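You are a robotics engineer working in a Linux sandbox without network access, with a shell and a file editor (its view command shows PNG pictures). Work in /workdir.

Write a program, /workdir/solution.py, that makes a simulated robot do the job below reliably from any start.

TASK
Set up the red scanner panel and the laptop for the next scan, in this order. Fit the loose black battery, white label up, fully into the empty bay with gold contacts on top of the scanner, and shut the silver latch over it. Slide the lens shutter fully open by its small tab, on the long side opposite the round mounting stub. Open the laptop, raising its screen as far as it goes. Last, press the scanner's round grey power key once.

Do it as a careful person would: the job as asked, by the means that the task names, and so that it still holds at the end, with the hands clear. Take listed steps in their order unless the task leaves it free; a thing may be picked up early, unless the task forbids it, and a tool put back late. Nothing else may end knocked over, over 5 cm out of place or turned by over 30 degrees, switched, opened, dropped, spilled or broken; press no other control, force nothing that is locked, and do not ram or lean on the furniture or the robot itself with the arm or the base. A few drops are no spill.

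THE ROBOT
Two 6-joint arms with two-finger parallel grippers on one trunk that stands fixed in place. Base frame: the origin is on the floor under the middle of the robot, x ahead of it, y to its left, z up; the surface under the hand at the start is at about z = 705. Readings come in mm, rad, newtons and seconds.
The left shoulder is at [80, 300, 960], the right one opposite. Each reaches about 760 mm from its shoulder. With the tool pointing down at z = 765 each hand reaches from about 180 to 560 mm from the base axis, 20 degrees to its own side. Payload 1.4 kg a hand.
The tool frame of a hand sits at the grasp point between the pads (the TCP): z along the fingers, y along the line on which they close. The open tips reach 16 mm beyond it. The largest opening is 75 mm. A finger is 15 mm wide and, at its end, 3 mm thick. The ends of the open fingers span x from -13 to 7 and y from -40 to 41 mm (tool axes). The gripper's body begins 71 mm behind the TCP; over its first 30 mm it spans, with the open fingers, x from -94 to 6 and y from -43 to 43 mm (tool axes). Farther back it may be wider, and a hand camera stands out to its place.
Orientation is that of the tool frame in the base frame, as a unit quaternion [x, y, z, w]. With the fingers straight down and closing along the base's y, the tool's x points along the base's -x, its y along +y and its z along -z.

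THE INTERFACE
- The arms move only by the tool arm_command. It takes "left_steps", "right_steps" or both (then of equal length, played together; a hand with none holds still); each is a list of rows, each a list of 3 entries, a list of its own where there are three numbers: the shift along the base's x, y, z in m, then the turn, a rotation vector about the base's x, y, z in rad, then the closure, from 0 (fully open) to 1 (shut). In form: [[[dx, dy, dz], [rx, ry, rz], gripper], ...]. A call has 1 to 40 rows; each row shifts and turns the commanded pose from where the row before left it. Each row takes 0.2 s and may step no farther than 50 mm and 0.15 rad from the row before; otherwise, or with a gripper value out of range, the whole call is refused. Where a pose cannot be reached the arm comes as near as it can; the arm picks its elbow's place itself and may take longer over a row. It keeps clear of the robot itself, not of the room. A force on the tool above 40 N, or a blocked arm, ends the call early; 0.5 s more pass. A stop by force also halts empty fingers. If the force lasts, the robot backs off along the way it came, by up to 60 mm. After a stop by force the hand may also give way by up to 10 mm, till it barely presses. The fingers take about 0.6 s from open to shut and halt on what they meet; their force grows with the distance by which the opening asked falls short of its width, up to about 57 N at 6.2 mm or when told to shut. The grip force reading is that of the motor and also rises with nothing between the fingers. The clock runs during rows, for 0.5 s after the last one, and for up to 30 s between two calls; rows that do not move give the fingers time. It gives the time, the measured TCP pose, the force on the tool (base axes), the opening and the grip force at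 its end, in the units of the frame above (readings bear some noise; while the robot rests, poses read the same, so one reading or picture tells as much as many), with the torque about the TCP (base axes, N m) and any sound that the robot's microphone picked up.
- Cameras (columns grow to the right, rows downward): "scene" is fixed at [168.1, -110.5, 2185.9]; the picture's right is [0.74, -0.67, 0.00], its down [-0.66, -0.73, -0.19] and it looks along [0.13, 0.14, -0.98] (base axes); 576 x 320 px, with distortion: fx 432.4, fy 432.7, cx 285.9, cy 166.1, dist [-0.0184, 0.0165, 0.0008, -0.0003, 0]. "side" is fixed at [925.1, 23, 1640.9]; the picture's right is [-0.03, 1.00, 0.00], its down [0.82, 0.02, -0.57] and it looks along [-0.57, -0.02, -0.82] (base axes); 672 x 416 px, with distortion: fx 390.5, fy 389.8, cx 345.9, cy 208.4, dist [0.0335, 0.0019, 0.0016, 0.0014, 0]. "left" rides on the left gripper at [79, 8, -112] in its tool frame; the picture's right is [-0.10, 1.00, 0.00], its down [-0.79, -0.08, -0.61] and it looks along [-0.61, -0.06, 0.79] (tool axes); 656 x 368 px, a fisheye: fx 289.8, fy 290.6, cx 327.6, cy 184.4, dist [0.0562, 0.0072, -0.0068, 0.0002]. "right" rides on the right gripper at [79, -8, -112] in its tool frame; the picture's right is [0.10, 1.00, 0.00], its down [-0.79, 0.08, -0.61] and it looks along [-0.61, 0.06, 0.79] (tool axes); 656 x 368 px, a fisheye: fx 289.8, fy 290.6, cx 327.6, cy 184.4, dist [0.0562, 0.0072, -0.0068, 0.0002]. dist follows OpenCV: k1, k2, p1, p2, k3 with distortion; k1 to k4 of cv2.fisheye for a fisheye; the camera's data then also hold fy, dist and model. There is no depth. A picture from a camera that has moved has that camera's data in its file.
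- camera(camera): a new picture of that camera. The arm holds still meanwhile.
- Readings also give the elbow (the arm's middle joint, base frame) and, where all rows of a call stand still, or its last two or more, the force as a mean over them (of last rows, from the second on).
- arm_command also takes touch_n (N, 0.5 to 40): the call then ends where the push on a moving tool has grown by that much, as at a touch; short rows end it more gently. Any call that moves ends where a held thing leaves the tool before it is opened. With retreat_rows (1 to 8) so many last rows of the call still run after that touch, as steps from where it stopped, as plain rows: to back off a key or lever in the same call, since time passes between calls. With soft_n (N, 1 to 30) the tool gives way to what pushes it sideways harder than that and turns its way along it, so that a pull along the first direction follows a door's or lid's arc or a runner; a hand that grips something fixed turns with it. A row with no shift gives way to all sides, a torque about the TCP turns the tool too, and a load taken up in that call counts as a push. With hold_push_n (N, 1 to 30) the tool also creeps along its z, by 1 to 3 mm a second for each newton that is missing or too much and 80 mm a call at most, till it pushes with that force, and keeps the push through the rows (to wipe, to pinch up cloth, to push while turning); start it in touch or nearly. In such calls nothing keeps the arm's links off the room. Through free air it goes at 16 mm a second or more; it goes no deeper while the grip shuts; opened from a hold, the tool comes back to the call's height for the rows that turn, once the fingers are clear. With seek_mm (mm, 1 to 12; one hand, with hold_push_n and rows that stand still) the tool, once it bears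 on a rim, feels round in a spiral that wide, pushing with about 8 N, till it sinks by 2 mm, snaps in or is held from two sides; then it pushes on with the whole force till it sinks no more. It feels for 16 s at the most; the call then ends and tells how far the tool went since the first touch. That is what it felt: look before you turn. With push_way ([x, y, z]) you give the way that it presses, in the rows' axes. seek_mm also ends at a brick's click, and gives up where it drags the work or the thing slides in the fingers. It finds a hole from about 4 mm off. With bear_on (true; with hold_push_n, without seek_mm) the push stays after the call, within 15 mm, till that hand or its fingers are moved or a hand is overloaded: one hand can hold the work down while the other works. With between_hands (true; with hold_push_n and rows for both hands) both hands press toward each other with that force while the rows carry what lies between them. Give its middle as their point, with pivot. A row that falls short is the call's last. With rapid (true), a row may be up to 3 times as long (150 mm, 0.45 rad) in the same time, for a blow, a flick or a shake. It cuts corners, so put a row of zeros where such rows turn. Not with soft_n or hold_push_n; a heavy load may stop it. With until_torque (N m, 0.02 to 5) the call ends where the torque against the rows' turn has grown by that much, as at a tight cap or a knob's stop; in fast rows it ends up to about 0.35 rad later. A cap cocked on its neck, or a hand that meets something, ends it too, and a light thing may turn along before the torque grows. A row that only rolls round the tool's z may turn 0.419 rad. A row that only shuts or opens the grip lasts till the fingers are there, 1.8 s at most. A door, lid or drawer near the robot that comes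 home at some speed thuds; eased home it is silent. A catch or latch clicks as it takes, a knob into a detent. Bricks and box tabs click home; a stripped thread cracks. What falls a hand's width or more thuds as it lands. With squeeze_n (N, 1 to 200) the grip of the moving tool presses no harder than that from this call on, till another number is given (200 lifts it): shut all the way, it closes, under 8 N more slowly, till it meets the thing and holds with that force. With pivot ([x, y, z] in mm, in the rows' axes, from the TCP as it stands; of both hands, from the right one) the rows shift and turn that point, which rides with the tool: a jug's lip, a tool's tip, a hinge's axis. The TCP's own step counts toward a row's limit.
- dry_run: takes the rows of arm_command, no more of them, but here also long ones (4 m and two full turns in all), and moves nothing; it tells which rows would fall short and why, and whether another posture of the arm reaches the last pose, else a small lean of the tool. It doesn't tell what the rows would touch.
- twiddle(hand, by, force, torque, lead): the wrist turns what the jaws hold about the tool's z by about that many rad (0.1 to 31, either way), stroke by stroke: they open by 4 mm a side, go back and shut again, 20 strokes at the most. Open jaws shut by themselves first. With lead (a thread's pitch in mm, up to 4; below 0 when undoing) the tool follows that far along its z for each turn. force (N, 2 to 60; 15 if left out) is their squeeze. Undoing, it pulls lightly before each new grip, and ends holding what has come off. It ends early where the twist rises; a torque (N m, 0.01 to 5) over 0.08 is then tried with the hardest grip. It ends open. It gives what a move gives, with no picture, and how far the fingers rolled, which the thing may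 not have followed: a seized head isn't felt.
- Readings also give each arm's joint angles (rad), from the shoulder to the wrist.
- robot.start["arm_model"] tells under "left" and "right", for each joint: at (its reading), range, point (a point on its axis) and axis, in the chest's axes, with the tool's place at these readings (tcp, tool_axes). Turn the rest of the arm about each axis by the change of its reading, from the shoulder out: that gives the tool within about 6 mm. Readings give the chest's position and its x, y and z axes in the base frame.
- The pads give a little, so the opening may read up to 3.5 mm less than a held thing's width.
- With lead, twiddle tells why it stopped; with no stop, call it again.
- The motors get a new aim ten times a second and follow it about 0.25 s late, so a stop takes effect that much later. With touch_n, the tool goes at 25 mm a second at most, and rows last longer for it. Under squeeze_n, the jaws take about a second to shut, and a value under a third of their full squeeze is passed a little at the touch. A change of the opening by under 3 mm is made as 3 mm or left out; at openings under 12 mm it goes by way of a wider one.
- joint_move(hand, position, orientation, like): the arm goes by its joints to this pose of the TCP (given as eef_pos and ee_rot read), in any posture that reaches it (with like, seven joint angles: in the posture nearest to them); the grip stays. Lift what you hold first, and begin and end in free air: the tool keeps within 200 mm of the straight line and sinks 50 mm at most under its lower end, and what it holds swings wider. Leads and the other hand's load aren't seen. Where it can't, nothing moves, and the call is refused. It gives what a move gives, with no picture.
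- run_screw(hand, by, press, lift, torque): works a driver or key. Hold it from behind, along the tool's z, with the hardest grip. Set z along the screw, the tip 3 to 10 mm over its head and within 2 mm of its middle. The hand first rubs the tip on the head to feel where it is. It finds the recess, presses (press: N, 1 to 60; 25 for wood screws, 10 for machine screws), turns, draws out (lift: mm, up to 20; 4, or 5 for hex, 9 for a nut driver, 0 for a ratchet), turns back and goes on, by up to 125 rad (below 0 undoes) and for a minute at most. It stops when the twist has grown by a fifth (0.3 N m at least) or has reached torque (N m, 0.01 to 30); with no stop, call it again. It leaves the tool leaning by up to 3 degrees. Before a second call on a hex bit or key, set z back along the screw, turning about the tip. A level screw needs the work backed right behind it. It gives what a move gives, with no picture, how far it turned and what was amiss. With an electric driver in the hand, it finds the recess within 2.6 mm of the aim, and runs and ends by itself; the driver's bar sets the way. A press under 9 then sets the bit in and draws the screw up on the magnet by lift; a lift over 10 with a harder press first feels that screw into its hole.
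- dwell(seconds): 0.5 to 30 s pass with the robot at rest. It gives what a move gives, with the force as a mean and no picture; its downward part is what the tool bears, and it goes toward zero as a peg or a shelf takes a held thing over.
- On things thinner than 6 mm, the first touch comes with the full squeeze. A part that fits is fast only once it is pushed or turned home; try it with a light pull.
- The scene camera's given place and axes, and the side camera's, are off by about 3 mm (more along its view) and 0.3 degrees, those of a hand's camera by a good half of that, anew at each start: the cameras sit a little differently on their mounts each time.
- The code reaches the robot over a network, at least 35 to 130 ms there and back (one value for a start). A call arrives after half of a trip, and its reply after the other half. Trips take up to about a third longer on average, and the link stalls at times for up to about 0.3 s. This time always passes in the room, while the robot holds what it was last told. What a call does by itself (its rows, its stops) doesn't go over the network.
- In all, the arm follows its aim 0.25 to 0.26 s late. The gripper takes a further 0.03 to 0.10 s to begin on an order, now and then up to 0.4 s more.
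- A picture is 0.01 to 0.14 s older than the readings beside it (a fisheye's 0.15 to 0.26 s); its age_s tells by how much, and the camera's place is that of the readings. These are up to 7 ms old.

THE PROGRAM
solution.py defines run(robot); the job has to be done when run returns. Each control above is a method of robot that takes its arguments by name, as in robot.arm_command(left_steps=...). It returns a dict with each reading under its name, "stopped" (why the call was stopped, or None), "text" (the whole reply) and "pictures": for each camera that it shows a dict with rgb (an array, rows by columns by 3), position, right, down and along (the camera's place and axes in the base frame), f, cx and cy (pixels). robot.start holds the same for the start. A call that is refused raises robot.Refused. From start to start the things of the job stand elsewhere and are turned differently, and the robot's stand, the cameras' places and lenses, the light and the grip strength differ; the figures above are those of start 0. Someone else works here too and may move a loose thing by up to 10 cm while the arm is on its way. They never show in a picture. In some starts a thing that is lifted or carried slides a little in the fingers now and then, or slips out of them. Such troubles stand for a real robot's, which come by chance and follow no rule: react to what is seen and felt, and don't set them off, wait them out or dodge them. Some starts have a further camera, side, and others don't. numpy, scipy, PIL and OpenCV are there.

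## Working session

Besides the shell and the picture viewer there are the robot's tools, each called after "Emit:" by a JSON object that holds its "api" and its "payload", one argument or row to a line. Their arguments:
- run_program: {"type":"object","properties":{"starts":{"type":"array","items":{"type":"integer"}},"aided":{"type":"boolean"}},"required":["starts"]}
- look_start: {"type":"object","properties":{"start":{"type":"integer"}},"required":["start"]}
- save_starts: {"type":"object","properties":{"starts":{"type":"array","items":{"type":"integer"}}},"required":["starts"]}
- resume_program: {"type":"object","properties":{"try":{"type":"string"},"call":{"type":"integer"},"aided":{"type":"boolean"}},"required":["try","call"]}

Start 0 reads:
t: 0.0
left_eef_pos: [397.7, 303.2, 885.9]
left_ee_rot: [-0.001, 1.0, 0.004, 0.002]
left_ft_force: [-0.2, -0.4, 0.0]
left_ft_torque: [0.02, 0.0, 0.0]
left_width: 74.9
left_finger_force: 0.2
left_joint angles: [-0.005, 0.464, 0.0, 1.627, 1.045, 1.58, -0.003]
left_elbow: [197.9, 301.1, 1196.0]
right_eef_pos: [397.8, -302.7, 884.4]
right_ee_rot: [0.0, 1.0, -0.003, 0.002]
right_ft_force: [0.4, -0.6, 0.3]
right_ft_torque: [0.01, -0.02, 0.03]
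right_width: 74.9
right_finger_force: 0.1
right_joint angles: [-0.005, 0.468, 0.0, 1.628, 1.044, 1.576, -0.005]
right_elbow: [198.8, -300.8, 1196.2]
chest position: [0.2, 0.0, 960.3]
chest axes: [[1.0, 0.0, 0.0], [0.0, 1.0, 0.0], [0.0, 0.0, 1.0]]
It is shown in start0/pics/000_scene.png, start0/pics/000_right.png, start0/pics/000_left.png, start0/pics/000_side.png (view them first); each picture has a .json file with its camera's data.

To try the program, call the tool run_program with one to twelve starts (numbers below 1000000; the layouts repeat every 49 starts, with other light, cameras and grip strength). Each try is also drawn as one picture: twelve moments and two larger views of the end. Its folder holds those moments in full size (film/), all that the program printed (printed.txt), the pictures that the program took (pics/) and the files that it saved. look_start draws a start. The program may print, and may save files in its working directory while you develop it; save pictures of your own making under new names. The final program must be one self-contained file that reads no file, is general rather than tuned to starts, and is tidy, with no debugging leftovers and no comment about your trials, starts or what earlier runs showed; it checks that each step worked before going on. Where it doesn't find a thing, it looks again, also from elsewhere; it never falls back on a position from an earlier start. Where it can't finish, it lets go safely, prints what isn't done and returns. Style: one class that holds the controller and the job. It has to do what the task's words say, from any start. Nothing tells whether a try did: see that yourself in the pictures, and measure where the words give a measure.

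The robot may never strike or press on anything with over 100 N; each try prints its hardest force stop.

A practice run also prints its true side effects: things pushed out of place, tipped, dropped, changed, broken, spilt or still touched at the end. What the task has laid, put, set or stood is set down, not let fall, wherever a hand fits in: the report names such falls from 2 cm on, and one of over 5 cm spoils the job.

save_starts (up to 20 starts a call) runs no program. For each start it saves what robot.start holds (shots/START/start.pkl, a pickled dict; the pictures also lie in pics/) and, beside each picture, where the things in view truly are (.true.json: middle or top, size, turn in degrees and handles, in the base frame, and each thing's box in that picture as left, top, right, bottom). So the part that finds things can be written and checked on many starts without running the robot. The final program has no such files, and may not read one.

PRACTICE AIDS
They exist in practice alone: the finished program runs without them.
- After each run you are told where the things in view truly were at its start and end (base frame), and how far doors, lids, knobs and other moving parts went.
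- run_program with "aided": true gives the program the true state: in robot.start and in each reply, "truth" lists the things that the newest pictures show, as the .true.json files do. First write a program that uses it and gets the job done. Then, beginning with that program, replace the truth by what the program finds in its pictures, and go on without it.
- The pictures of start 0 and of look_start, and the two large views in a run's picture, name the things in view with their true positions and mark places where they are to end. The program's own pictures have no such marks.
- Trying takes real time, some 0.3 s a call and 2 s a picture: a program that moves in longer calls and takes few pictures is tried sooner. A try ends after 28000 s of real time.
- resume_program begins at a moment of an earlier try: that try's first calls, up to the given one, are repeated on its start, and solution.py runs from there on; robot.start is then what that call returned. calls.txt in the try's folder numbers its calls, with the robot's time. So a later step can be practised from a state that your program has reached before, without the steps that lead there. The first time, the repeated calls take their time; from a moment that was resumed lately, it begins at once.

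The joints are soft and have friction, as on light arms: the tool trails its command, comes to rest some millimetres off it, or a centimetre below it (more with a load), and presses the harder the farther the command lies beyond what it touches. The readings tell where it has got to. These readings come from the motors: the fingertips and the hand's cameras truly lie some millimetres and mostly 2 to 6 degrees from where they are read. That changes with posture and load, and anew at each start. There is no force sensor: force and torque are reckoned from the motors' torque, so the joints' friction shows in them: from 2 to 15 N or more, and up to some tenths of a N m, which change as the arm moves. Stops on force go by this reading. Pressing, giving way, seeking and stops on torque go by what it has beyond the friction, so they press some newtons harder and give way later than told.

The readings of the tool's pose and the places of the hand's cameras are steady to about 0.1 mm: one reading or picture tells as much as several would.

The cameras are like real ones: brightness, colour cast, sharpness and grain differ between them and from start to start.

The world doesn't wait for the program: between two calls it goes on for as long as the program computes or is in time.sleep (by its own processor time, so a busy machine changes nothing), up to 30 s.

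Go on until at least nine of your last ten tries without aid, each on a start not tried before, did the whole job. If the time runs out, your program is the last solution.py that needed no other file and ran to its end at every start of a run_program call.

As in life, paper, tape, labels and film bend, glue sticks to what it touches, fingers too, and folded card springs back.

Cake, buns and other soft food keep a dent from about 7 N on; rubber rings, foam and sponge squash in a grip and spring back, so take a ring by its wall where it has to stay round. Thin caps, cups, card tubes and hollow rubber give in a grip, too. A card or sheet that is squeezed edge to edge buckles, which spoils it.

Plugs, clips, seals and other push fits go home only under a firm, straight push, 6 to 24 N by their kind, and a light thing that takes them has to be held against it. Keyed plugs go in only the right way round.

```bash
cd /workdir; ls -laR . | head -50; cat start0/pics/*.json; nproc; free -g; python3 -c "import cv2, scipy, numpy; print(cv2.__version__, scipy.__version__, numpy.__version__)"; pip list 2>/dev/null
```

```text
.:
total 16
drwxr-xr-x  4 agent agent 4096 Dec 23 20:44 .
drwxr-xr-x 22 root  root  4096 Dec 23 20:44 ..
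drwxr-xr-x  2 agent agent 4096 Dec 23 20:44 pics
drwxr-xr-x  3 agent agent 4096 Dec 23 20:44 start0

./pics:
total 8
drwxr-xr-x 2 agent agent 4096 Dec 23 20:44 .
drwxr-xr-x 4 agent agent 4096 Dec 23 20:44 ..

./start0:
total 12
drwxr-xr-x 3 agent agent 4096 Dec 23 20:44 .
drwxr-xr-x 4 agent agent 4096 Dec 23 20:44 ..
drwxr-xr-x 2 agent agent 4096 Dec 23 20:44 pics

./start0/pics:
total 1256
drwxr-xr-x 2 agent agent   4096 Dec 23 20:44 .
drwxr-xr-x 3 agent agent   4096 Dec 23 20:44 ..
-rw-r--r-- 1 agent agent    271 Jan  1  1970 000_left.json
-rw-r--r-- 1 agent agent 298474 Jan  1  1970 000_left.png
-rw-r--r-- 1 agent agent    273 Jan  1  1970 000_right.json
-rw-r--r-- 1 agent agent 328020 Jan  1  1970 000_right.png
-rw-r--r-- 1 agent agent    276 Jan  1  1970 000_scene.json
-rw-r--r-- 1 agent agent 267384 Jan  1  1970 000_scene.png
-rw-r--r-- 1 agent agent    269 Jan  1  1970 000_side.json
-rw-r--r-- 1 agent agent 358312 Jan  1  1970 000_side.png
{"position": [319.1, 309.8, 997.7], "right": [0.0957, 0.9953, 0.0092], "down": [0.7849, -0.0811, 0.6143], "along": [0.6122, -0.0517, -0.7891], "f": 289.8, "cx": 327.6, "cy": 184.4, "fy": 290.6, "dist": [0.0562, 0.0072, -0.0068, 0.0002], "model": "fisheye", "age_s": 0.19}{"position": [319.3, -309.5, 996.9], "right": [-0.0982, 0.9952, -0.0049], "down": [0.7856, 0.0806, 0.6134], "along": [0.6109, 0.0564, -0.7897], "f": 289.8, "cx": 327.6, "cy": 184.4, "fy": 290.6, "dist": [0.0562, 0.0072, -0.0068, 0.0002], "model": "fisheye", "age_s": 0.203}{"position": [168.1, -110.5, 2185.9], "right": [0.7431, -0.6692, 0.0], "down": [-0.6571, -0.7296, -0.1895], "along": [0.1268, 0.1409, -0.9819], "f": 432.4, "cx": 285.9, "cy": 166.1, "fy": 432.7, "dist": [-0.0184, 0.0165, 0.0008, -0.0003, 0], "model": "radial", "age_s": 0.123}{"position": [925.1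, 23.0, 1640.9], "right": [-0.0294, 0.9996, 0.0], "down": [0.8178, 0.024, -0.575], "along": [-0.5747, -0.0169, -0.8182], "f": 390.5, "cx": 345.9, "cy": 208.4, "fy": 389.8, "dist": [0.0335, 0.0019, 0.0016, 0.0014, 0], "model": "radial", "age_s": 0.12}2
               total        used        free      shared  buff/cache   available
Mem:               3           0           3           0           0           3
Swap:              0           0           0
4.12.0 1.16.1 2.3.5
```

View /workdir/start0/pics/000_scene.png

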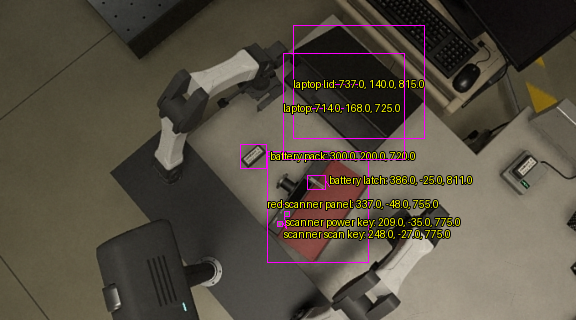

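View /workdir/start0/pics/000_side.png

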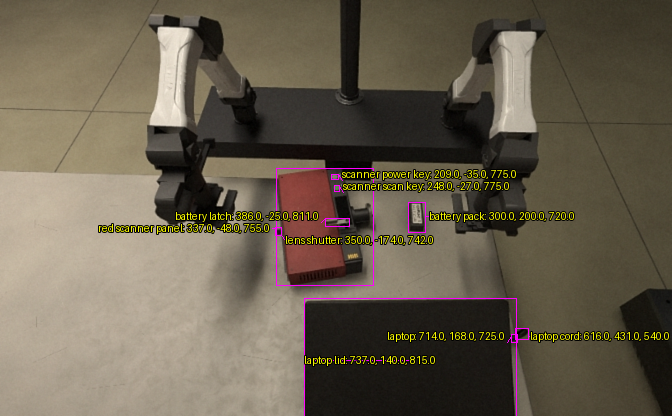

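View /workdir/start0/pics/000_left.png

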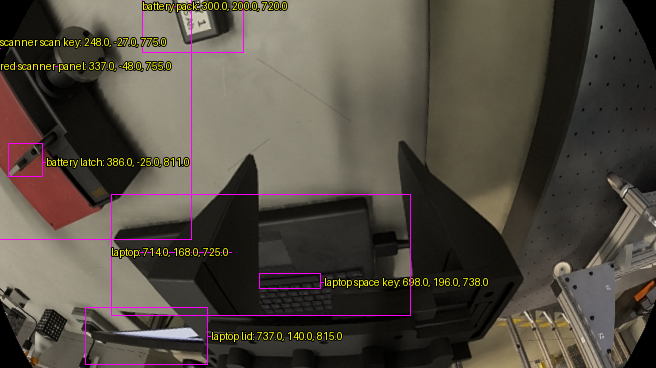

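View /workdir/start0/pics/000_right.png

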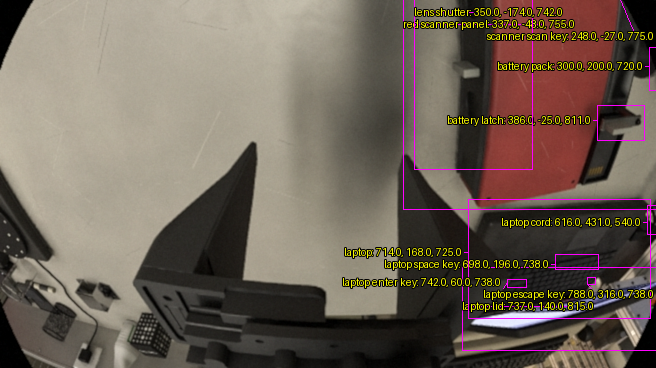

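Emit:
{"api": "save_starts", "payload": {
  "starts": [0,1,2,3,4,5,6,7,8,9,10,11,12,13,14,15,16,17,18,19]
}}

```text
shots/0: start.pkl, pics/000_scene.true.json, pics/000_right.true.json, pics/000_left.true.json, pics/000_side.true.json
shots/1: start.pkl, pics/000_scene.true.json, pics/000_right.true.json, pics/000_left.true.json, pics/000_side.true.json
shots/2: start.pkl, pics/000_scene.true.json, pics/000_right.true.json, pics/000_left.true.json, pics/000_side.true.json
shots/3: start.pkl, pics/000_scene.true.json, pics/000_right.true.json, pics/000_left.true.json, pics/000_side.true.json
shots/4: start.pkl, pics/000_scene.true.json, pics/000_right.true.json, pics/000_left.true.json, pics/000_side.true.json
shots/5: start.pkl, pics/000_scene.true.json, pics/000_right.true.json, pics/000_left.true.json, pics/000_side.true.json
shots/6: start.pkl, pics/000_scene.true.json, pics/000_right.true.json, pics/000_left.true.json, pics/000_side.true.json
shots/7: start.pkl, pics/000_scene.true.json, pics/000_right.true.json, pics/000_left.true.json, pics/000_side.true.json
shots/8: start.pkl, pics/000_scene.true.json, pics/000_right.true.json, pics/000_left.true.json, pics/000_side.true.json
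shots/9: start.pkl, pics/000_scene.true.json, pics/000_right.true.json, pics/000_left.true.json, pics/000_side.true.json
shots/10: start.pkl, pics/000_scene.true.json, pics/000_right.true.json, pics/000_left.true.json, pics/000_side.true.json
shots/11: start.pkl, pics/000_scene.true.json, pics/000_right.true.json, pics/000_left.true.json, pics/000_side.true.json
shots/12: start.pkl, pics/000_scene.true.json, pics/000_right.true.json, pics/000_left.true.json, pics/000_side.true.json
shots/13: start.pkl, pics/000_scene.true.json, pics/000_right.true.json, pics/000_left.true.json, pics/000_side.true.json
shots/14: start.pkl, pics/000_scene.true.json, pics/000_right.true.json, pics/000_left.true.json, pics/000_side.true.json
shots/15: start.pkl, pics/000_scene.true.json, pics/000_right.true.json, pics/000_left.true.json, pics/000_side.true.json
shots/16: start.pkl, pics/000_scene.true.json, pics/000_right.true.json, pics/000_left.true.json, pics/000_side.true.json
shots/17: start.pkl, pics/000_scene.true.json, pics/000_right.true.json, pics/000_left.true.json, pics/000_side.true.json
shots/18: start.pkl, pics/000_scene.true.json, pics/000_right.true.json, pics/000_left.true.json, pics/000_side.true.json
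shots/19: start.pkl, pics/000_scene.true.json, pics/000_right.true.json, pics/000_left.true.json, pics/000_side.true.json
```

```bash
cd /workdir; ls -R shots/0; for c in scene side left right; do echo == $c; cat shots/0/pics/000_$c.true.json; echo; done; python3 -c "
import pickle
d=pickle.load(open('shots/0/start.pkl','rb'))
for k,v in d.items():
    if k=='pictures':
        for c,p in v.items(): print(c,{a:(b if a!='rgb' else b.shape) for a,b in p.items()})
    else: print(k,':',v)
"
```

```text
shots/0:
pics
start.pkl

shots/0/pics:
000_left.json
000_left.png
000_left.true.json
000_right.json
000_right.png
000_right.true.json
000_scene.json
000_scene.png
000_scene.true.json
000_side.json
000_side.png
000_side.true.json
== scene
{"time_s": 0.0, "things": [{"name": "red scanner panel", "centre": [337.0, -48.0, 755.0], "size": [241.0, 320.0, 100.0], "yaw": -78.0, "tilt": 0, "foot_top_z": [705.0, 804.0], "box": [267, 151, 368, 262]}, {"name": "battery latch", "centre": [386.0, -25.0, 811.0], "handles": [[387.0, -32.0, 815.0]], "moves": "turns", "axis": [0.0, 0.0, -1.0], "pivot": [379.0, 6.0, 804.0], "now": 90.0, "shut_open": [0.0, 90.0], "box": [307, 175, 325, 189]}, {"name": "lens shutter", "centre": [350.0, -174.0, 742.0], "handles": [[377.0, -177.0, 742.0]], "moves": "slides", "axis": [0.98, 0.21, 0.0], "now": 0.0, "shut_open": [0.0, 34.0]}, {"name": "laptop lid", "centre": [737.0, 140.0, 815.0], "handles": [[622.0, 134.0, 881.0]], "moves": "turns", "axis": [-0.05, 1.0, 0.0], "pivot": [853.0, 145.0, 745.0], "now": 30.0, "shut_open": [0.0, 110.0], "box": [293, 25, 424, 138]}, {"name": "scanner power key", "centre": [209.0, -35.0, 775.0], "handles": [[209.0, -35.0, 776.0]], "moves": "slides", "axis": [0.0, 0.0, -1.0], "now": -0.0, "shut_open": [0.0, 2.0], "box": [277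, 221, 282, 226]}, {"name": "battery pack", "centre": [300.0, 200.0, 720.0], "size": [38.0, 84.0, 30.0], "yaw": -90.0, "tilt": 0, "foot_top_z": [705.0, 735.0], "box": [240, 144, 266, 168]}, {"name": "scanner scan key", "centre": [248.0, -27.0, 775.0], "handles": [[248.0, -27.0, 776.0]], "moves": "slides", "axis": [0.0, 0.0, -1.0], "now": -0.0, "shut_open": [0.0, 2.0], "box": [284, 211, 289, 216]}, {"name": "laptop space key", "centre": [698.0, 196.0, 738.0], "handles": [[698.0, 196.0, 740.0]], "moves": "slides", "axis": [0.0, 0.0, -1.0], "now": -0.0, "shut_open": [0.0, 2.0]}, {"name": "laptop", "centre": [714.0, 168.0, 725.0], "size": [471.0, 288.0, 39.0], "yaw": -87.0, "tilt": 0, "foot_top_z": [705.0, 744.0], "box": [283, 53, 404, 159]}, {"name": "laptop escape key", "centre": [788.0, 316.0, 738.0], "handles": [[788.0, 316.0, 740.0]], "moves": "slides", "axis": [0.0, 0.0, -1.0], "now": -0.0, "shut_open": [0.0, 2.0]}, {"name": "laptop cord", "centre": [616.0, 431.0, 540.0], "corners": [[663.0, 411.0, 463.0], [590.0, 446.0, 499.0], [590.0, 445.0, 471.0], [637.0, 397.0, 739.0]], "top_z": 740.0}, {"name": "laptop enter key", "centre": [742.0, 60.0, 738.0], "handles": [[742.0, 60.0, 740.0]], "moves": "slides", "axis": [0.0, 0.0, -1.0], "now": -0.0, "shut_open": [0.0, 2.0]}]}
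== side
{"time_s": 0.0, "things": [{"name": "red scanner panel", "centre": [337.0, -48.0, 755.0], "size": [241.0, 320.0, 100.0], "yaw": -78.0, "tilt": 0, "foot_top_z": [705.0, 804.0], "box": [276, 168, 373, 285]}, {"name": "battery latch", "centre": [386.0, -25.0, 811.0], "handles": [[387.0, -32.0, 815.0]], "moves": "turns", "axis": [0.0, 0.0, -1.0], "pivot": [379.0, 6.0, 804.0], "now": 90.0, "shut_open": [0.0, 90.0], "box": [325, 218, 349, 226]}, {"name": "lens shutter", "centre": [350.0, -174.0, 742.0], "handles": [[377.0, -177.0, 742.0]], "moves": "slides", "axis": [0.98, 0.21, 0.0], "now": 0.0, "shut_open": [0.0, 34.0], "box": [275, 227, 281, 235]}, {"name": "laptop lid", "centre": [737.0, 140.0, 815.0], "handles": [[622.0, 134.0, 881.0]], "moves": "turns", "axis": [-0.05, 1.0, 0.0], "pivot": [853.0, 145.0, 745.0], "now": 30.0, "shut_open": [0.0, 110.0], "box": [304, 298, 516, 423]}, {"name": "scanner power key", "centre": [209.0, -35.0, 775.0], "handles": [[209.0, -35.0, 776.0]], "moves": "slides", "axis": [0.0, 0.0, -1.0], "now": -0.0, "shut_open": [0.0, 2.0], "box": [331, 174, 338, 179]}, {"name": "battery pack", "centre": [300.0, 200.0, 720.0], "size": [38.0, 84.0, 30.0], "yaw": -90.0, "tilt": 0, "foot_top_z": [705.0, 735.0], "box": [408, 202, 425, 232]}, {"name": "scanner scan key", "centre": [248.0, -27.0, 775.0], "handles": [[248.0, -27.0, 776.0]], "moves": "slides", "axis": [0.0, 0.0, -1.0], "now": -0.0, "shut_open": [0.0, 2.0], "box": [334, 185, 339, 191]}, {"name": "laptop space key", "centre": [698.0, 196.0, 738.0], "handles": [[698.0, 196.0, 740.0]], "moves": "slides", "axis": [0.0, 0.0, -1.0], "now": -0.0, "shut_open": [0.0, 2.0]}, {"name": "laptop", "centre": [714.0, 168.0, 725.0], "size": [471.0, 288.0, 39.0], "yaw": -87.0, "tilt": 0, "foot_top_z": [705.0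, 744.0], "box": [511, 334, 517, 342]}, {"name": "laptop escape key", "centre": [788.0, 316.0, 738.0], "handles": [[788.0, 316.0, 740.0]], "moves": "slides", "axis": [0.0, 0.0, -1.0], "now": -0.0, "shut_open": [0.0, 2.0]}, {"name": "laptop cord", "centre": [616.0, 431.0, 540.0], "corners": [[663.0, 411.0, 463.0], [590.0, 446.0, 499.0], [590.0, 445.0, 471.0], [637.0, 397.0, 739.0]], "top_z": 740.0, "box": [515, 328, 528, 339]}, {"name": "laptop enter key", "centre": [742.0, 60.0, 738.0], "handles": [[742.0, 60.0, 740.0]], "moves": "slides", "axis": [0.0, 0.0, -1.0], "now": -0.0, "shut_open": [0.0, 2.0]}]}
== left
{"time_s": 0.0, "things": [{"name": "red scanner panel", "centre": [337.0, -48.0, 755.0], "size": [241.0, 320.0, 100.0], "yaw": -78.0, "tilt": 0, "foot_top_z": [705.0, 804.0], "box": [-23, -105, 191, 239]}, {"name": "battery latch", "centre": [386.0, -25.0, 811.0], "handles": [[387.0, -32.0, 815.0]], "moves": "turns", "axis": [0.0, 0.0, -1.0], "pivot": [379.0, 6.0, 804.0], "now": 90.0, "shut_open": [0.0, 90.0], "box": [8, 143, 42, 176]}, {"name": "lens shutter", "centre": [350.0, -174.0, 742.0], "handles": [[377.0, -177.0, 742.0]], "moves": "slides", "axis": [0.98, 0.21, 0.0], "now": 0.0, "shut_open": [0.0, 34.0]}, {"name": "laptop lid", "centre": [737.0, 140.0, 815.0], "handles": [[622.0, 134.0, 881.0]], "moves": "turns", "axis": [-0.05, 1.0, 0.0], "pivot": [853.0, 145.0, 745.0], "now": 30.0, "shut_open": [0.0, 110.0], "box": [85, 307, 207, 364]}, {"name": "scanner power key", "centre": [209.0, -35.0, 775.0], "handles": [[209.0, -35.0, 776.0]], "moves": "slides", "axis": [0.0, 0.0, -1.0], "now": -0.0, "shut_open": [0.0, 2.0]}, {"name": "battery pack", "centre": [300.0, 200.0, 720.0], "size": [38.0, 84.0, 30.0], "yaw": -90.0, "tilt": 0, "foot_top_z": [705.0, 735.0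], "box": [142, -61, 243, 52]}, {"name": "scanner scan key", "centre": [248.0, -27.0, 775.0], "handles": [[248.0, -27.0, 776.0]], "moves": "slides", "axis": [0.0, 0.0, -1.0], "now": -0.0, "shut_open": [0.0, 2.0], "box": [-7, 37, -4, 45]}, {"name": "laptop space key", "centre": [698.0, 196.0, 738.0], "handles": [[698.0, 196.0, 740.0]], "moves": "slides", "axis": [0.0, 0.0, -1.0], "now": -0.0, "shut_open": [0.0, 2.0], "box": [259, 273, 320, 288]}, {"name": "laptop", "centre": [714.0, 168.0, 725.0], "size": [471.0, 288.0, 39.0], "yaw": -87.0, "tilt": 0, "foot_top_z": [705.0, 744.0], "box": [111, 194, 410, 315]}, {"name": "laptop escape key", "centre": [788.0, 316.0, 738.0], "handles": [[788.0, 316.0, 740.0]], "moves": "slides", "axis": [0.0, 0.0, -1.0], "now": -0.0, "shut_open": [0.0, 2.0]}, {"name": "laptop cord", "centre": [616.0, 431.0, 540.0], "corners": [[663.0, 411.0, 463.0], [590.0, 446.0, 499.0], [590.0, 445.0, 471.0], [637.0, 397.0, 739.0]], "top_z": 740.0}, {"name": "laptop enter key", "centre": [742.0, 60.0, 738.0], "handles": [[742.0, 60.0, 740.0]], "moves": "slides", "axis": [0.0, 0.0, -1.0], "now": -0.0, "shut_open": [0.0, 2.0]}]}
== right
{"time_s": 0.0, "things": [{"name": "red scanner panel", "centre": [337.0, -48.0, 755.0], "size": [241.0, 320.0, 100.0], "yaw": -78.0, "tilt": 0, "foot_top_z": [705.0, 804.0], "box": [403, -163, 679, 209]}, {"name": "battery latch", "centre": [386.0, -25.0, 811.0], "handles": [[387.0, -32.0, 815.0]], "moves": "turns", "axis": [0.0, 0.0, -1.0], "pivot": [379.0, 6.0, 804.0], "now": 90.0, "shut_open": [0.0, 90.0], "box": [597, 105, 644, 140]}, {"name": "lens shutter", "centre": [350.0, -174.0, 742.0], "handles": [[377.0, -177.0, 742.0]], "moves": "slides", "axis": [0.98, 0.21, 0.0], "now": 0.0, "shut_open": [0.0, 34.0], "box":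 [414, -131, 532, 169]}, {"name": "laptop lid", "centre": [737.0, 140.0, 815.0], "handles": [[622.0, 134.0, 881.0]], "moves": "turns", "axis": [-0.05, 1.0, 0.0], "pivot": [853.0, 145.0, 745.0], "now": 30.0, "shut_open": [0.0, 110.0], "box": [462, 267, 673, 350]}, {"name": "scanner power key", "centre": [209.0, -35.0, 775.0], "handles": [[209.0, -35.0, 776.0]], "moves": "slides", "axis": [0.0, 0.0, -1.0], "now": -0.0, "shut_open": [0.0, 2.0]}, {"name": "battery pack", "centre": [300.0, 200.0, 720.0], "size": [38.0, 84.0, 30.0], "yaw": -90.0, "tilt": 0, "foot_top_z": [705.0, 735.0], "box": [649, 47, 671, 90]}, {"name": "scanner scan key", "centre": [248.0, -27.0, 775.0], "handles": [[248.0, -27.0, 776.0]], "moves": "slides", "axis": [0.0, 0.0, -1.0], "now": -0.0, "shut_open": [0.0, 2.0], "box": [619, -39, 647, -3]}, {"name": "laptop space key", "centre": [698.0, 196.0, 738.0], "handles": [[698.0, 196.0, 740.0]], "moves": "slides", "axis": [0.0, 0.0, -1.0], "now": -0.0, "shut_open": [0.0, 2.0], "box": [555, 254, 598, 269]}, {"name": "laptop", "centre": [714.0, 168.0, 725.0], "size": [471.0, 288.0, 39.0], "yaw": -87.0, "tilt": 0, "foot_top_z": [705.0, 744.0], "box": [468, 199, 650, 318]}, {"name": "laptop escape key", "centre": [788.0, 316.0, 738.0], "handles": [[788.0, 316.0, 740.0]], "moves": "slides", "axis": [0.0, 0.0, -1.0], "now": -0.0, "shut_open": [0.0, 2.0], "box": [587, 277, 595, 284]}, {"name": "laptop cord", "centre": [616.0, 431.0, 540.0], "corners": [[663.0, 411.0, 463.0], [590.0, 446.0, 499.0], [590.0, 445.0, 471.0], [637.0, 397.0, 739.0]], "top_z": 740.0, "box": [647, 205, 656, 234]}, {"name": "laptop enter key", "centre": [742.0, 60.0, 738.0], "handles": [[742.0, 60.0, 740.0]], "moves": "slides", "axis": [0.0, 0.0, -1.0], "now": -0.0, "shut_open": [0.0, 2.0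], "box": [507, 279, 526, 287]}]}
stopped : None
text : t: 0.0
left_eef_pos: [397.7, 303.2, 885.9]
left_ee_rot: [-0.001, 1.0, 0.004, 0.002]
left_ft_force: [-0.2, -0.4, 0.0]
left_ft_torque: [0.02, 0.0, 0.0]
left_width: 74.9
left_finger_force: 0.2
left_joint angles: [-0.005, 0.464, 0.0, 1.627, 1.045, 1.58, -0.003]
left_elbow: [197.9, 301.1, 1196.0]
right_eef_pos: [397.8, -302.7, 884.4]
right_ee_rot: [0.0, 1.0, -0.003, 0.002]
right_ft_force: [0.4, -0.6, 0.3]
right_ft_torque: [0.01, -0.02, 0.03]
right_width: 74.9
right_finger_force: 0.1
right_joint angles: [-0.005, 0.468, 0.0, 1.628, 1.044, 1.576, -0.005]
right_elbow: [198.8, -300.8, 1196.2]
chest position: [0.2, 0.0, 960.3]
chest axes: [[1.0, 0.0, 0.0], [0.0, 1.0, 0.0], [0.0, 0.0, 1.0]]
t : 0.0
left_eef_pos : [397.7, 303.2, 885.9]
left_ee_rot : [-0.001, 1.0, 0.004, 0.002]
left_ft_force : [-0.2, -0.4, 0.0]
left_ft_torque : [0.02, 0.0, 0.0]
left_width : 74.9
left_finger_force : 0.2
left_joint angles : [-0.005, 0.464, 0.0, 1.627, 1.045, 1.58, -0.003]
left_elbow : [197.9, 301.1, 1196.0]
right_eef_pos : [397.8, -302.7, 884.4]
right_ee_rot : [0.0, 1.0, -0.003, 0.002]
right_ft_force : [0.4, -0.6, 0.3]
right_ft_torque : [0.01, -0.02, 0.03]
right_width : 74.9
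right_finger_force : 0.1
right_joint angles : [-0.005, 0.468, 0.0, 1.628, 1.044, 1.576, -0.005]
right_elbow : [198.8, -300.8, 1196.2]
chest position : [0.2, 0.0, 960.3]
chest axes : [[1.0, 0.0, 0.0], [0.0, 1.0, 0.0], [0.0, 0.0, 1.0]]
scene {'position': array([ 168.1, -110.5, 2185.9]), 'right': array([ 0.7431, -0.6692,  0.    ]), 'down': array([-0.6571, -0.7296, -0.1895]), 'along': array([ 0.1268,  0.1409, -0.9819]), 'f': 432.4, 'cx': 285.9, 'cy': 166.1, 'fy': 432.7, 'dist': array([-0.0184,  0.0165,  0.0008, -0.0003,  0.    ]), 'model': 'radial', 'age_s': 0.123, 'rgb': (320, 576, 3)}
right {'position': array([ 319.3, -309.5,  996.9]), 'right': array([-0.0982,  0.9952, -0.0049]), 'down': array([0.7856, 0.0806, 0.6134]), 'along': array([ 0.6109,  0.0564, -0.7897]), 'f': 289.8, 'cx': 327.6, 'cy': 184.4, 'fy': 290.6, 'dist': array([ 0.0562,  0.0072, -0.0068,  0.0002]), 'model': 'fisheye', 'age_s': 0.203, 'rgb': (368, 656, 3)}
left {'position': array([319.1, 309.8, 997.7]), 'right': array([0.0957, 0.9953, 0.0092]), 'down': array([ 0.7849, -0.0811,  0.6143]), 'along': array([ 0.6122, -0.0517, -0.7891]), 'f': 289.8, 'cx': 327.6, 'cy': 184.4, 'fy': 290.6, 'dist': array([ 0.0562,  0.0072, -0.0068,  0.0002]), 'model': 'fisheye', 'age_s': 0.19, 'rgb': (368, 656, 3)}
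side {'position': array([ 925.1,   23. , 1640.9]), 'right': array([-0.0294,  0.9996,  0.    ]), 'down': array([ 0.8178,  0.024 , -0.575 ]), 'along': array([-0.5747, -0.0169, -0.8182]), 'f': 390.5, 'cx': 345.9, 'cy': 208.4, 'fy': 389.8, 'dist': array([0.0335, 0.0019, 0.0016, 0.0014, 0.    ]), 'model': 'radial', 'age_s': 0.12, 'rgb': (416, 672, 3)}
arm_model : {'left': {'at': [-0.00524, 0.46443, 0.0, 1.62682, 1.04545, 1.57882, -0.00384], 'range': [[-2.58309, 3.01942], [-1.53589, 2.05949], [0.0, 0.0], [0.03491, 3.05433], [-1.53589, 1.53589], [0.03491, 3.10669], [-2.05949, 2.05949]], 'point': [[60.0, 300.0, -40.9], [80.0, 300.1, 0.0], [80.0, 300.1, 0.0], [198.2, 300.7, 236.0], [440.6, 302.0, 166.3], [480.5, 302.2, 92.5], [441.2, 302.3, 57.0]], 'axis': [[0.0, 0.0, -1.0], [-0.0052, 1.0, 0.0], [0.0, 0.0, 0.0], [-0.0052, 1.0, 0.0], [-0.0052, 1.0, 0.0], [1.0, 0.0052, 0.0049], [-0.0048, -0.008, 1.0]], 'slides': [False, False, False, False, False, False, False], 'tcp': [397.8, 303.3, -74.2], 'tool_axes': [[-1.0, -0.0014, -0.0048], [-0.0014, 1.0, 0.008], [0.0048, 0.008, -1.0]]}, 'right': {'at': [-0.00454, 0.46722, 0.0, 1.62822, 1.04336, 1.57638, -0.00489], 'range': [[-2.58309, 3.01942], [-1.53589, 2.05949], [0.0, 0.0], [0.03491, 3.05433], [-1.53589, 1.53589], [0.03491, 3.10669], [-2.05949, 2.05949]], 'point': [[60.0, -300.0, -40.9], [80.0, -300.1, 0.0], [80.0, -300.1, 0.0], [198.9, -300.6, 235.7], [441.0, -301.7, 164.9], [480.7, -301.9, 91.0], [441.3, -301.9, 55.6]], 'axis': [[0.0, 0.0, 1.0], [0.0046, 1.0, 0.0], [0.0, 0.0, 0.0], [0.0046, 1.0, 0.0], [0.0046, 1.0, 0.0], [-1.0, 0.0046, -0.0028], [0.0028, -0.0055, -1.0]], 'slides': [False, False, False, False, False, False, False], 'tcp': [397.7, -302.7, -75.5], 'tool_axes': [[-1.0, -0.0003, -0.0028], [-0.0003, 1.0, -0.0055], [0.0028, -0.0055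, -1.0]]}}
```

Emit:
{"api": "save_starts", "payload": {
  "starts": [20,21,22,23,24,25,26,27,28,29,30,31,32,33,34,35,36,37,38,39]
}}

```text
shots/20: start.pkl, pics/000_scene.true.json, pics/000_right.true.json, pics/000_left.true.json, pics/000_side.true.json
shots/21: start.pkl, pics/000_scene.true.json, pics/000_right.true.json, pics/000_left.true.json, pics/000_side.true.json
shots/22: start.pkl, pics/000_scene.true.json, pics/000_right.true.json, pics/000_left.true.json, pics/000_side.true.json
shots/23: start.pkl, pics/000_scene.true.json, pics/000_right.true.json, pics/000_left.true.json, pics/000_side.true.json
shots/24: start.pkl, pics/000_scene.true.json, pics/000_right.true.json, pics/000_left.true.json, pics/000_side.true.json
shots/25: start.pkl, pics/000_scene.true.json, pics/000_right.true.json, pics/000_left.true.json, pics/000_side.true.json
shots/26: start.pkl, pics/000_scene.true.json, pics/000_right.true.json, pics/000_left.true.json, pics/000_side.true.json
shots/27: start.pkl, pics/000_scene.true.json, pics/000_right.true.json, pics/000_left.true.json, pics/000_side.true.json
shots/28: start.pkl, pics/000_scene.true.json, pics/000_right.true.json, pics/000_left.true.json, pics/000_side.true.json
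shots/29: start.pkl, pics/000_scene.true.json, pics/000_right.true.json, pics/000_left.true.json, pics/000_side.true.json
shots/30: start.pkl, pics/000_scene.true.json, pics/000_right.true.json, pics/000_left.true.json, pics/000_side.true.json
shots/31: start.pkl, pics/000_scene.true.json, pics/000_right.true.json, pics/000_left.true.json, pics/000_side.true.json
shots/32: start.pkl, pics/000_scene.true.json, pics/000_right.true.json, pics/000_left.true.json, pics/000_side.true.json
shots/33: start.pkl, pics/000_scene.true.json, pics/000_right.true.json, pics/000_left.true.json, pics/000_side.true.json
shots/34: start.pkl, pics/000_scene.true.json, pics/000_right.true.json, pics/000_left.true.json, pics/000_side.true.json
shots/35: start.pkl, pics/000_scene.true.json, pics/000_right.true.json, pics/000_left.true.json, pics/000_side.true.json
shots/36: start.pkl, pics/000_scene.true.json, pics/000_right.true.json, pics/000_left.true.json, pics/000_side.true.json
shots/37: start.pkl, pics/000_scene.true.json, pics/000_right.true.json, pics/000_left.true.json, pics/000_side.true.json
shots/38: start.pkl, pics/000_scene.true.json, pics/000_right.true.json, pics/000_left.true.json, pics/000_side.true.json
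shots/39: start.pkl, pics/000_scene.true.json, pics/000_right.true.json, pics/000_left.true.json, pics/000_side.true.json
```

Emit:
{"api": "save_starts", "payload": {
  "starts": [40,41,42,43,44,45,46,47,48,49,50,51,52,53,54,55,56,57,58,59]
}}

```text
shots/40: start.pkl, pics/000_scene.true.json, pics/000_right.true.json, pics/000_left.true.json, pics/000_side.true.json
shots/41: start.pkl, pics/000_scene.true.json, pics/000_right.true.json, pics/000_left.true.json, pics/000_side.true.json
shots/42: start.pkl, pics/000_scene.true.json, pics/000_right.true.json, pics/000_left.true.json, pics/000_side.true.json
shots/43: start.pkl, pics/000_scene.true.json, pics/000_right.true.json, pics/000_left.true.json, pics/000_side.true.json
shots/44: start.pkl, pics/000_scene.true.json, pics/000_right.true.json, pics/000_left.true.json, pics/000_side.true.json
shots/45: start.pkl, pics/000_scene.true.json, pics/000_right.true.json, pics/000_left.true.json, pics/000_side.true.json
shots/46: start.pkl, pics/000_scene.true.json, pics/000_right.true.json, pics/000_left.true.json, pics/000_side.true.json
shots/47: start.pkl, pics/000_scene.true.json, pics/000_right.true.json, pics/000_left.true.json, pics/000_side.true.json
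shots/48: start.pkl, pics/000_scene.true.json, pics/000_right.true.json, pics/000_left.true.json, pics/000_side.true.json
shots/49: start.pkl, pics/000_scene.true.json, pics/000_right.true.json, pics/000_left.true.json, pics/000_side.true.json
shots/50: start.pkl, pics/000_scene.true.json, pics/000_right.true.json, pics/000_left.true.json, pics/000_side.true.json
shots/51: start.pkl, pics/000_scene.true.json, pics/000_right.true.json, pics/000_left.true.json, pics/000_side.true.json
shots/52: start.pkl, pics/000_scene.true.json, pics/000_right.true.json, pics/000_left.true.json, pics/000_side.true.json
shots/53: start.pkl, pics/000_scene.true.json, pics/000_right.true.json, pics/000_left.true.json, pics/000_side.true.json
shots/54: start.pkl, pics/000_scene.true.json, pics/000_right.true.json, pics/000_left.true.json, pics/000_side.true.json
shots/55: start.pkl, pics/000_scene.true.json, pics/000_right.true.json, pics/000_left.true.json, pics/000_side.true.json
shots/56: start.pkl, pics/000_scene.true.json, pics/000_right.true.json, pics/000_left.true.json, pics/000_side.true.json
shots/57: start.pkl, pics/000_scene.true.json, pics/000_right.true.json, pics/000_left.true.json, pics/000_side.true.json
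shots/58: start.pkl, pics/000_scene.true.json, pics/000_right.true.json, pics/000_left.true.json, pics/000_side.true.json
shots/59: start.pkl, pics/000_scene.true.json, pics/000_right.true.json, pics/000_left.true.json, pics/000_side.true.json
```

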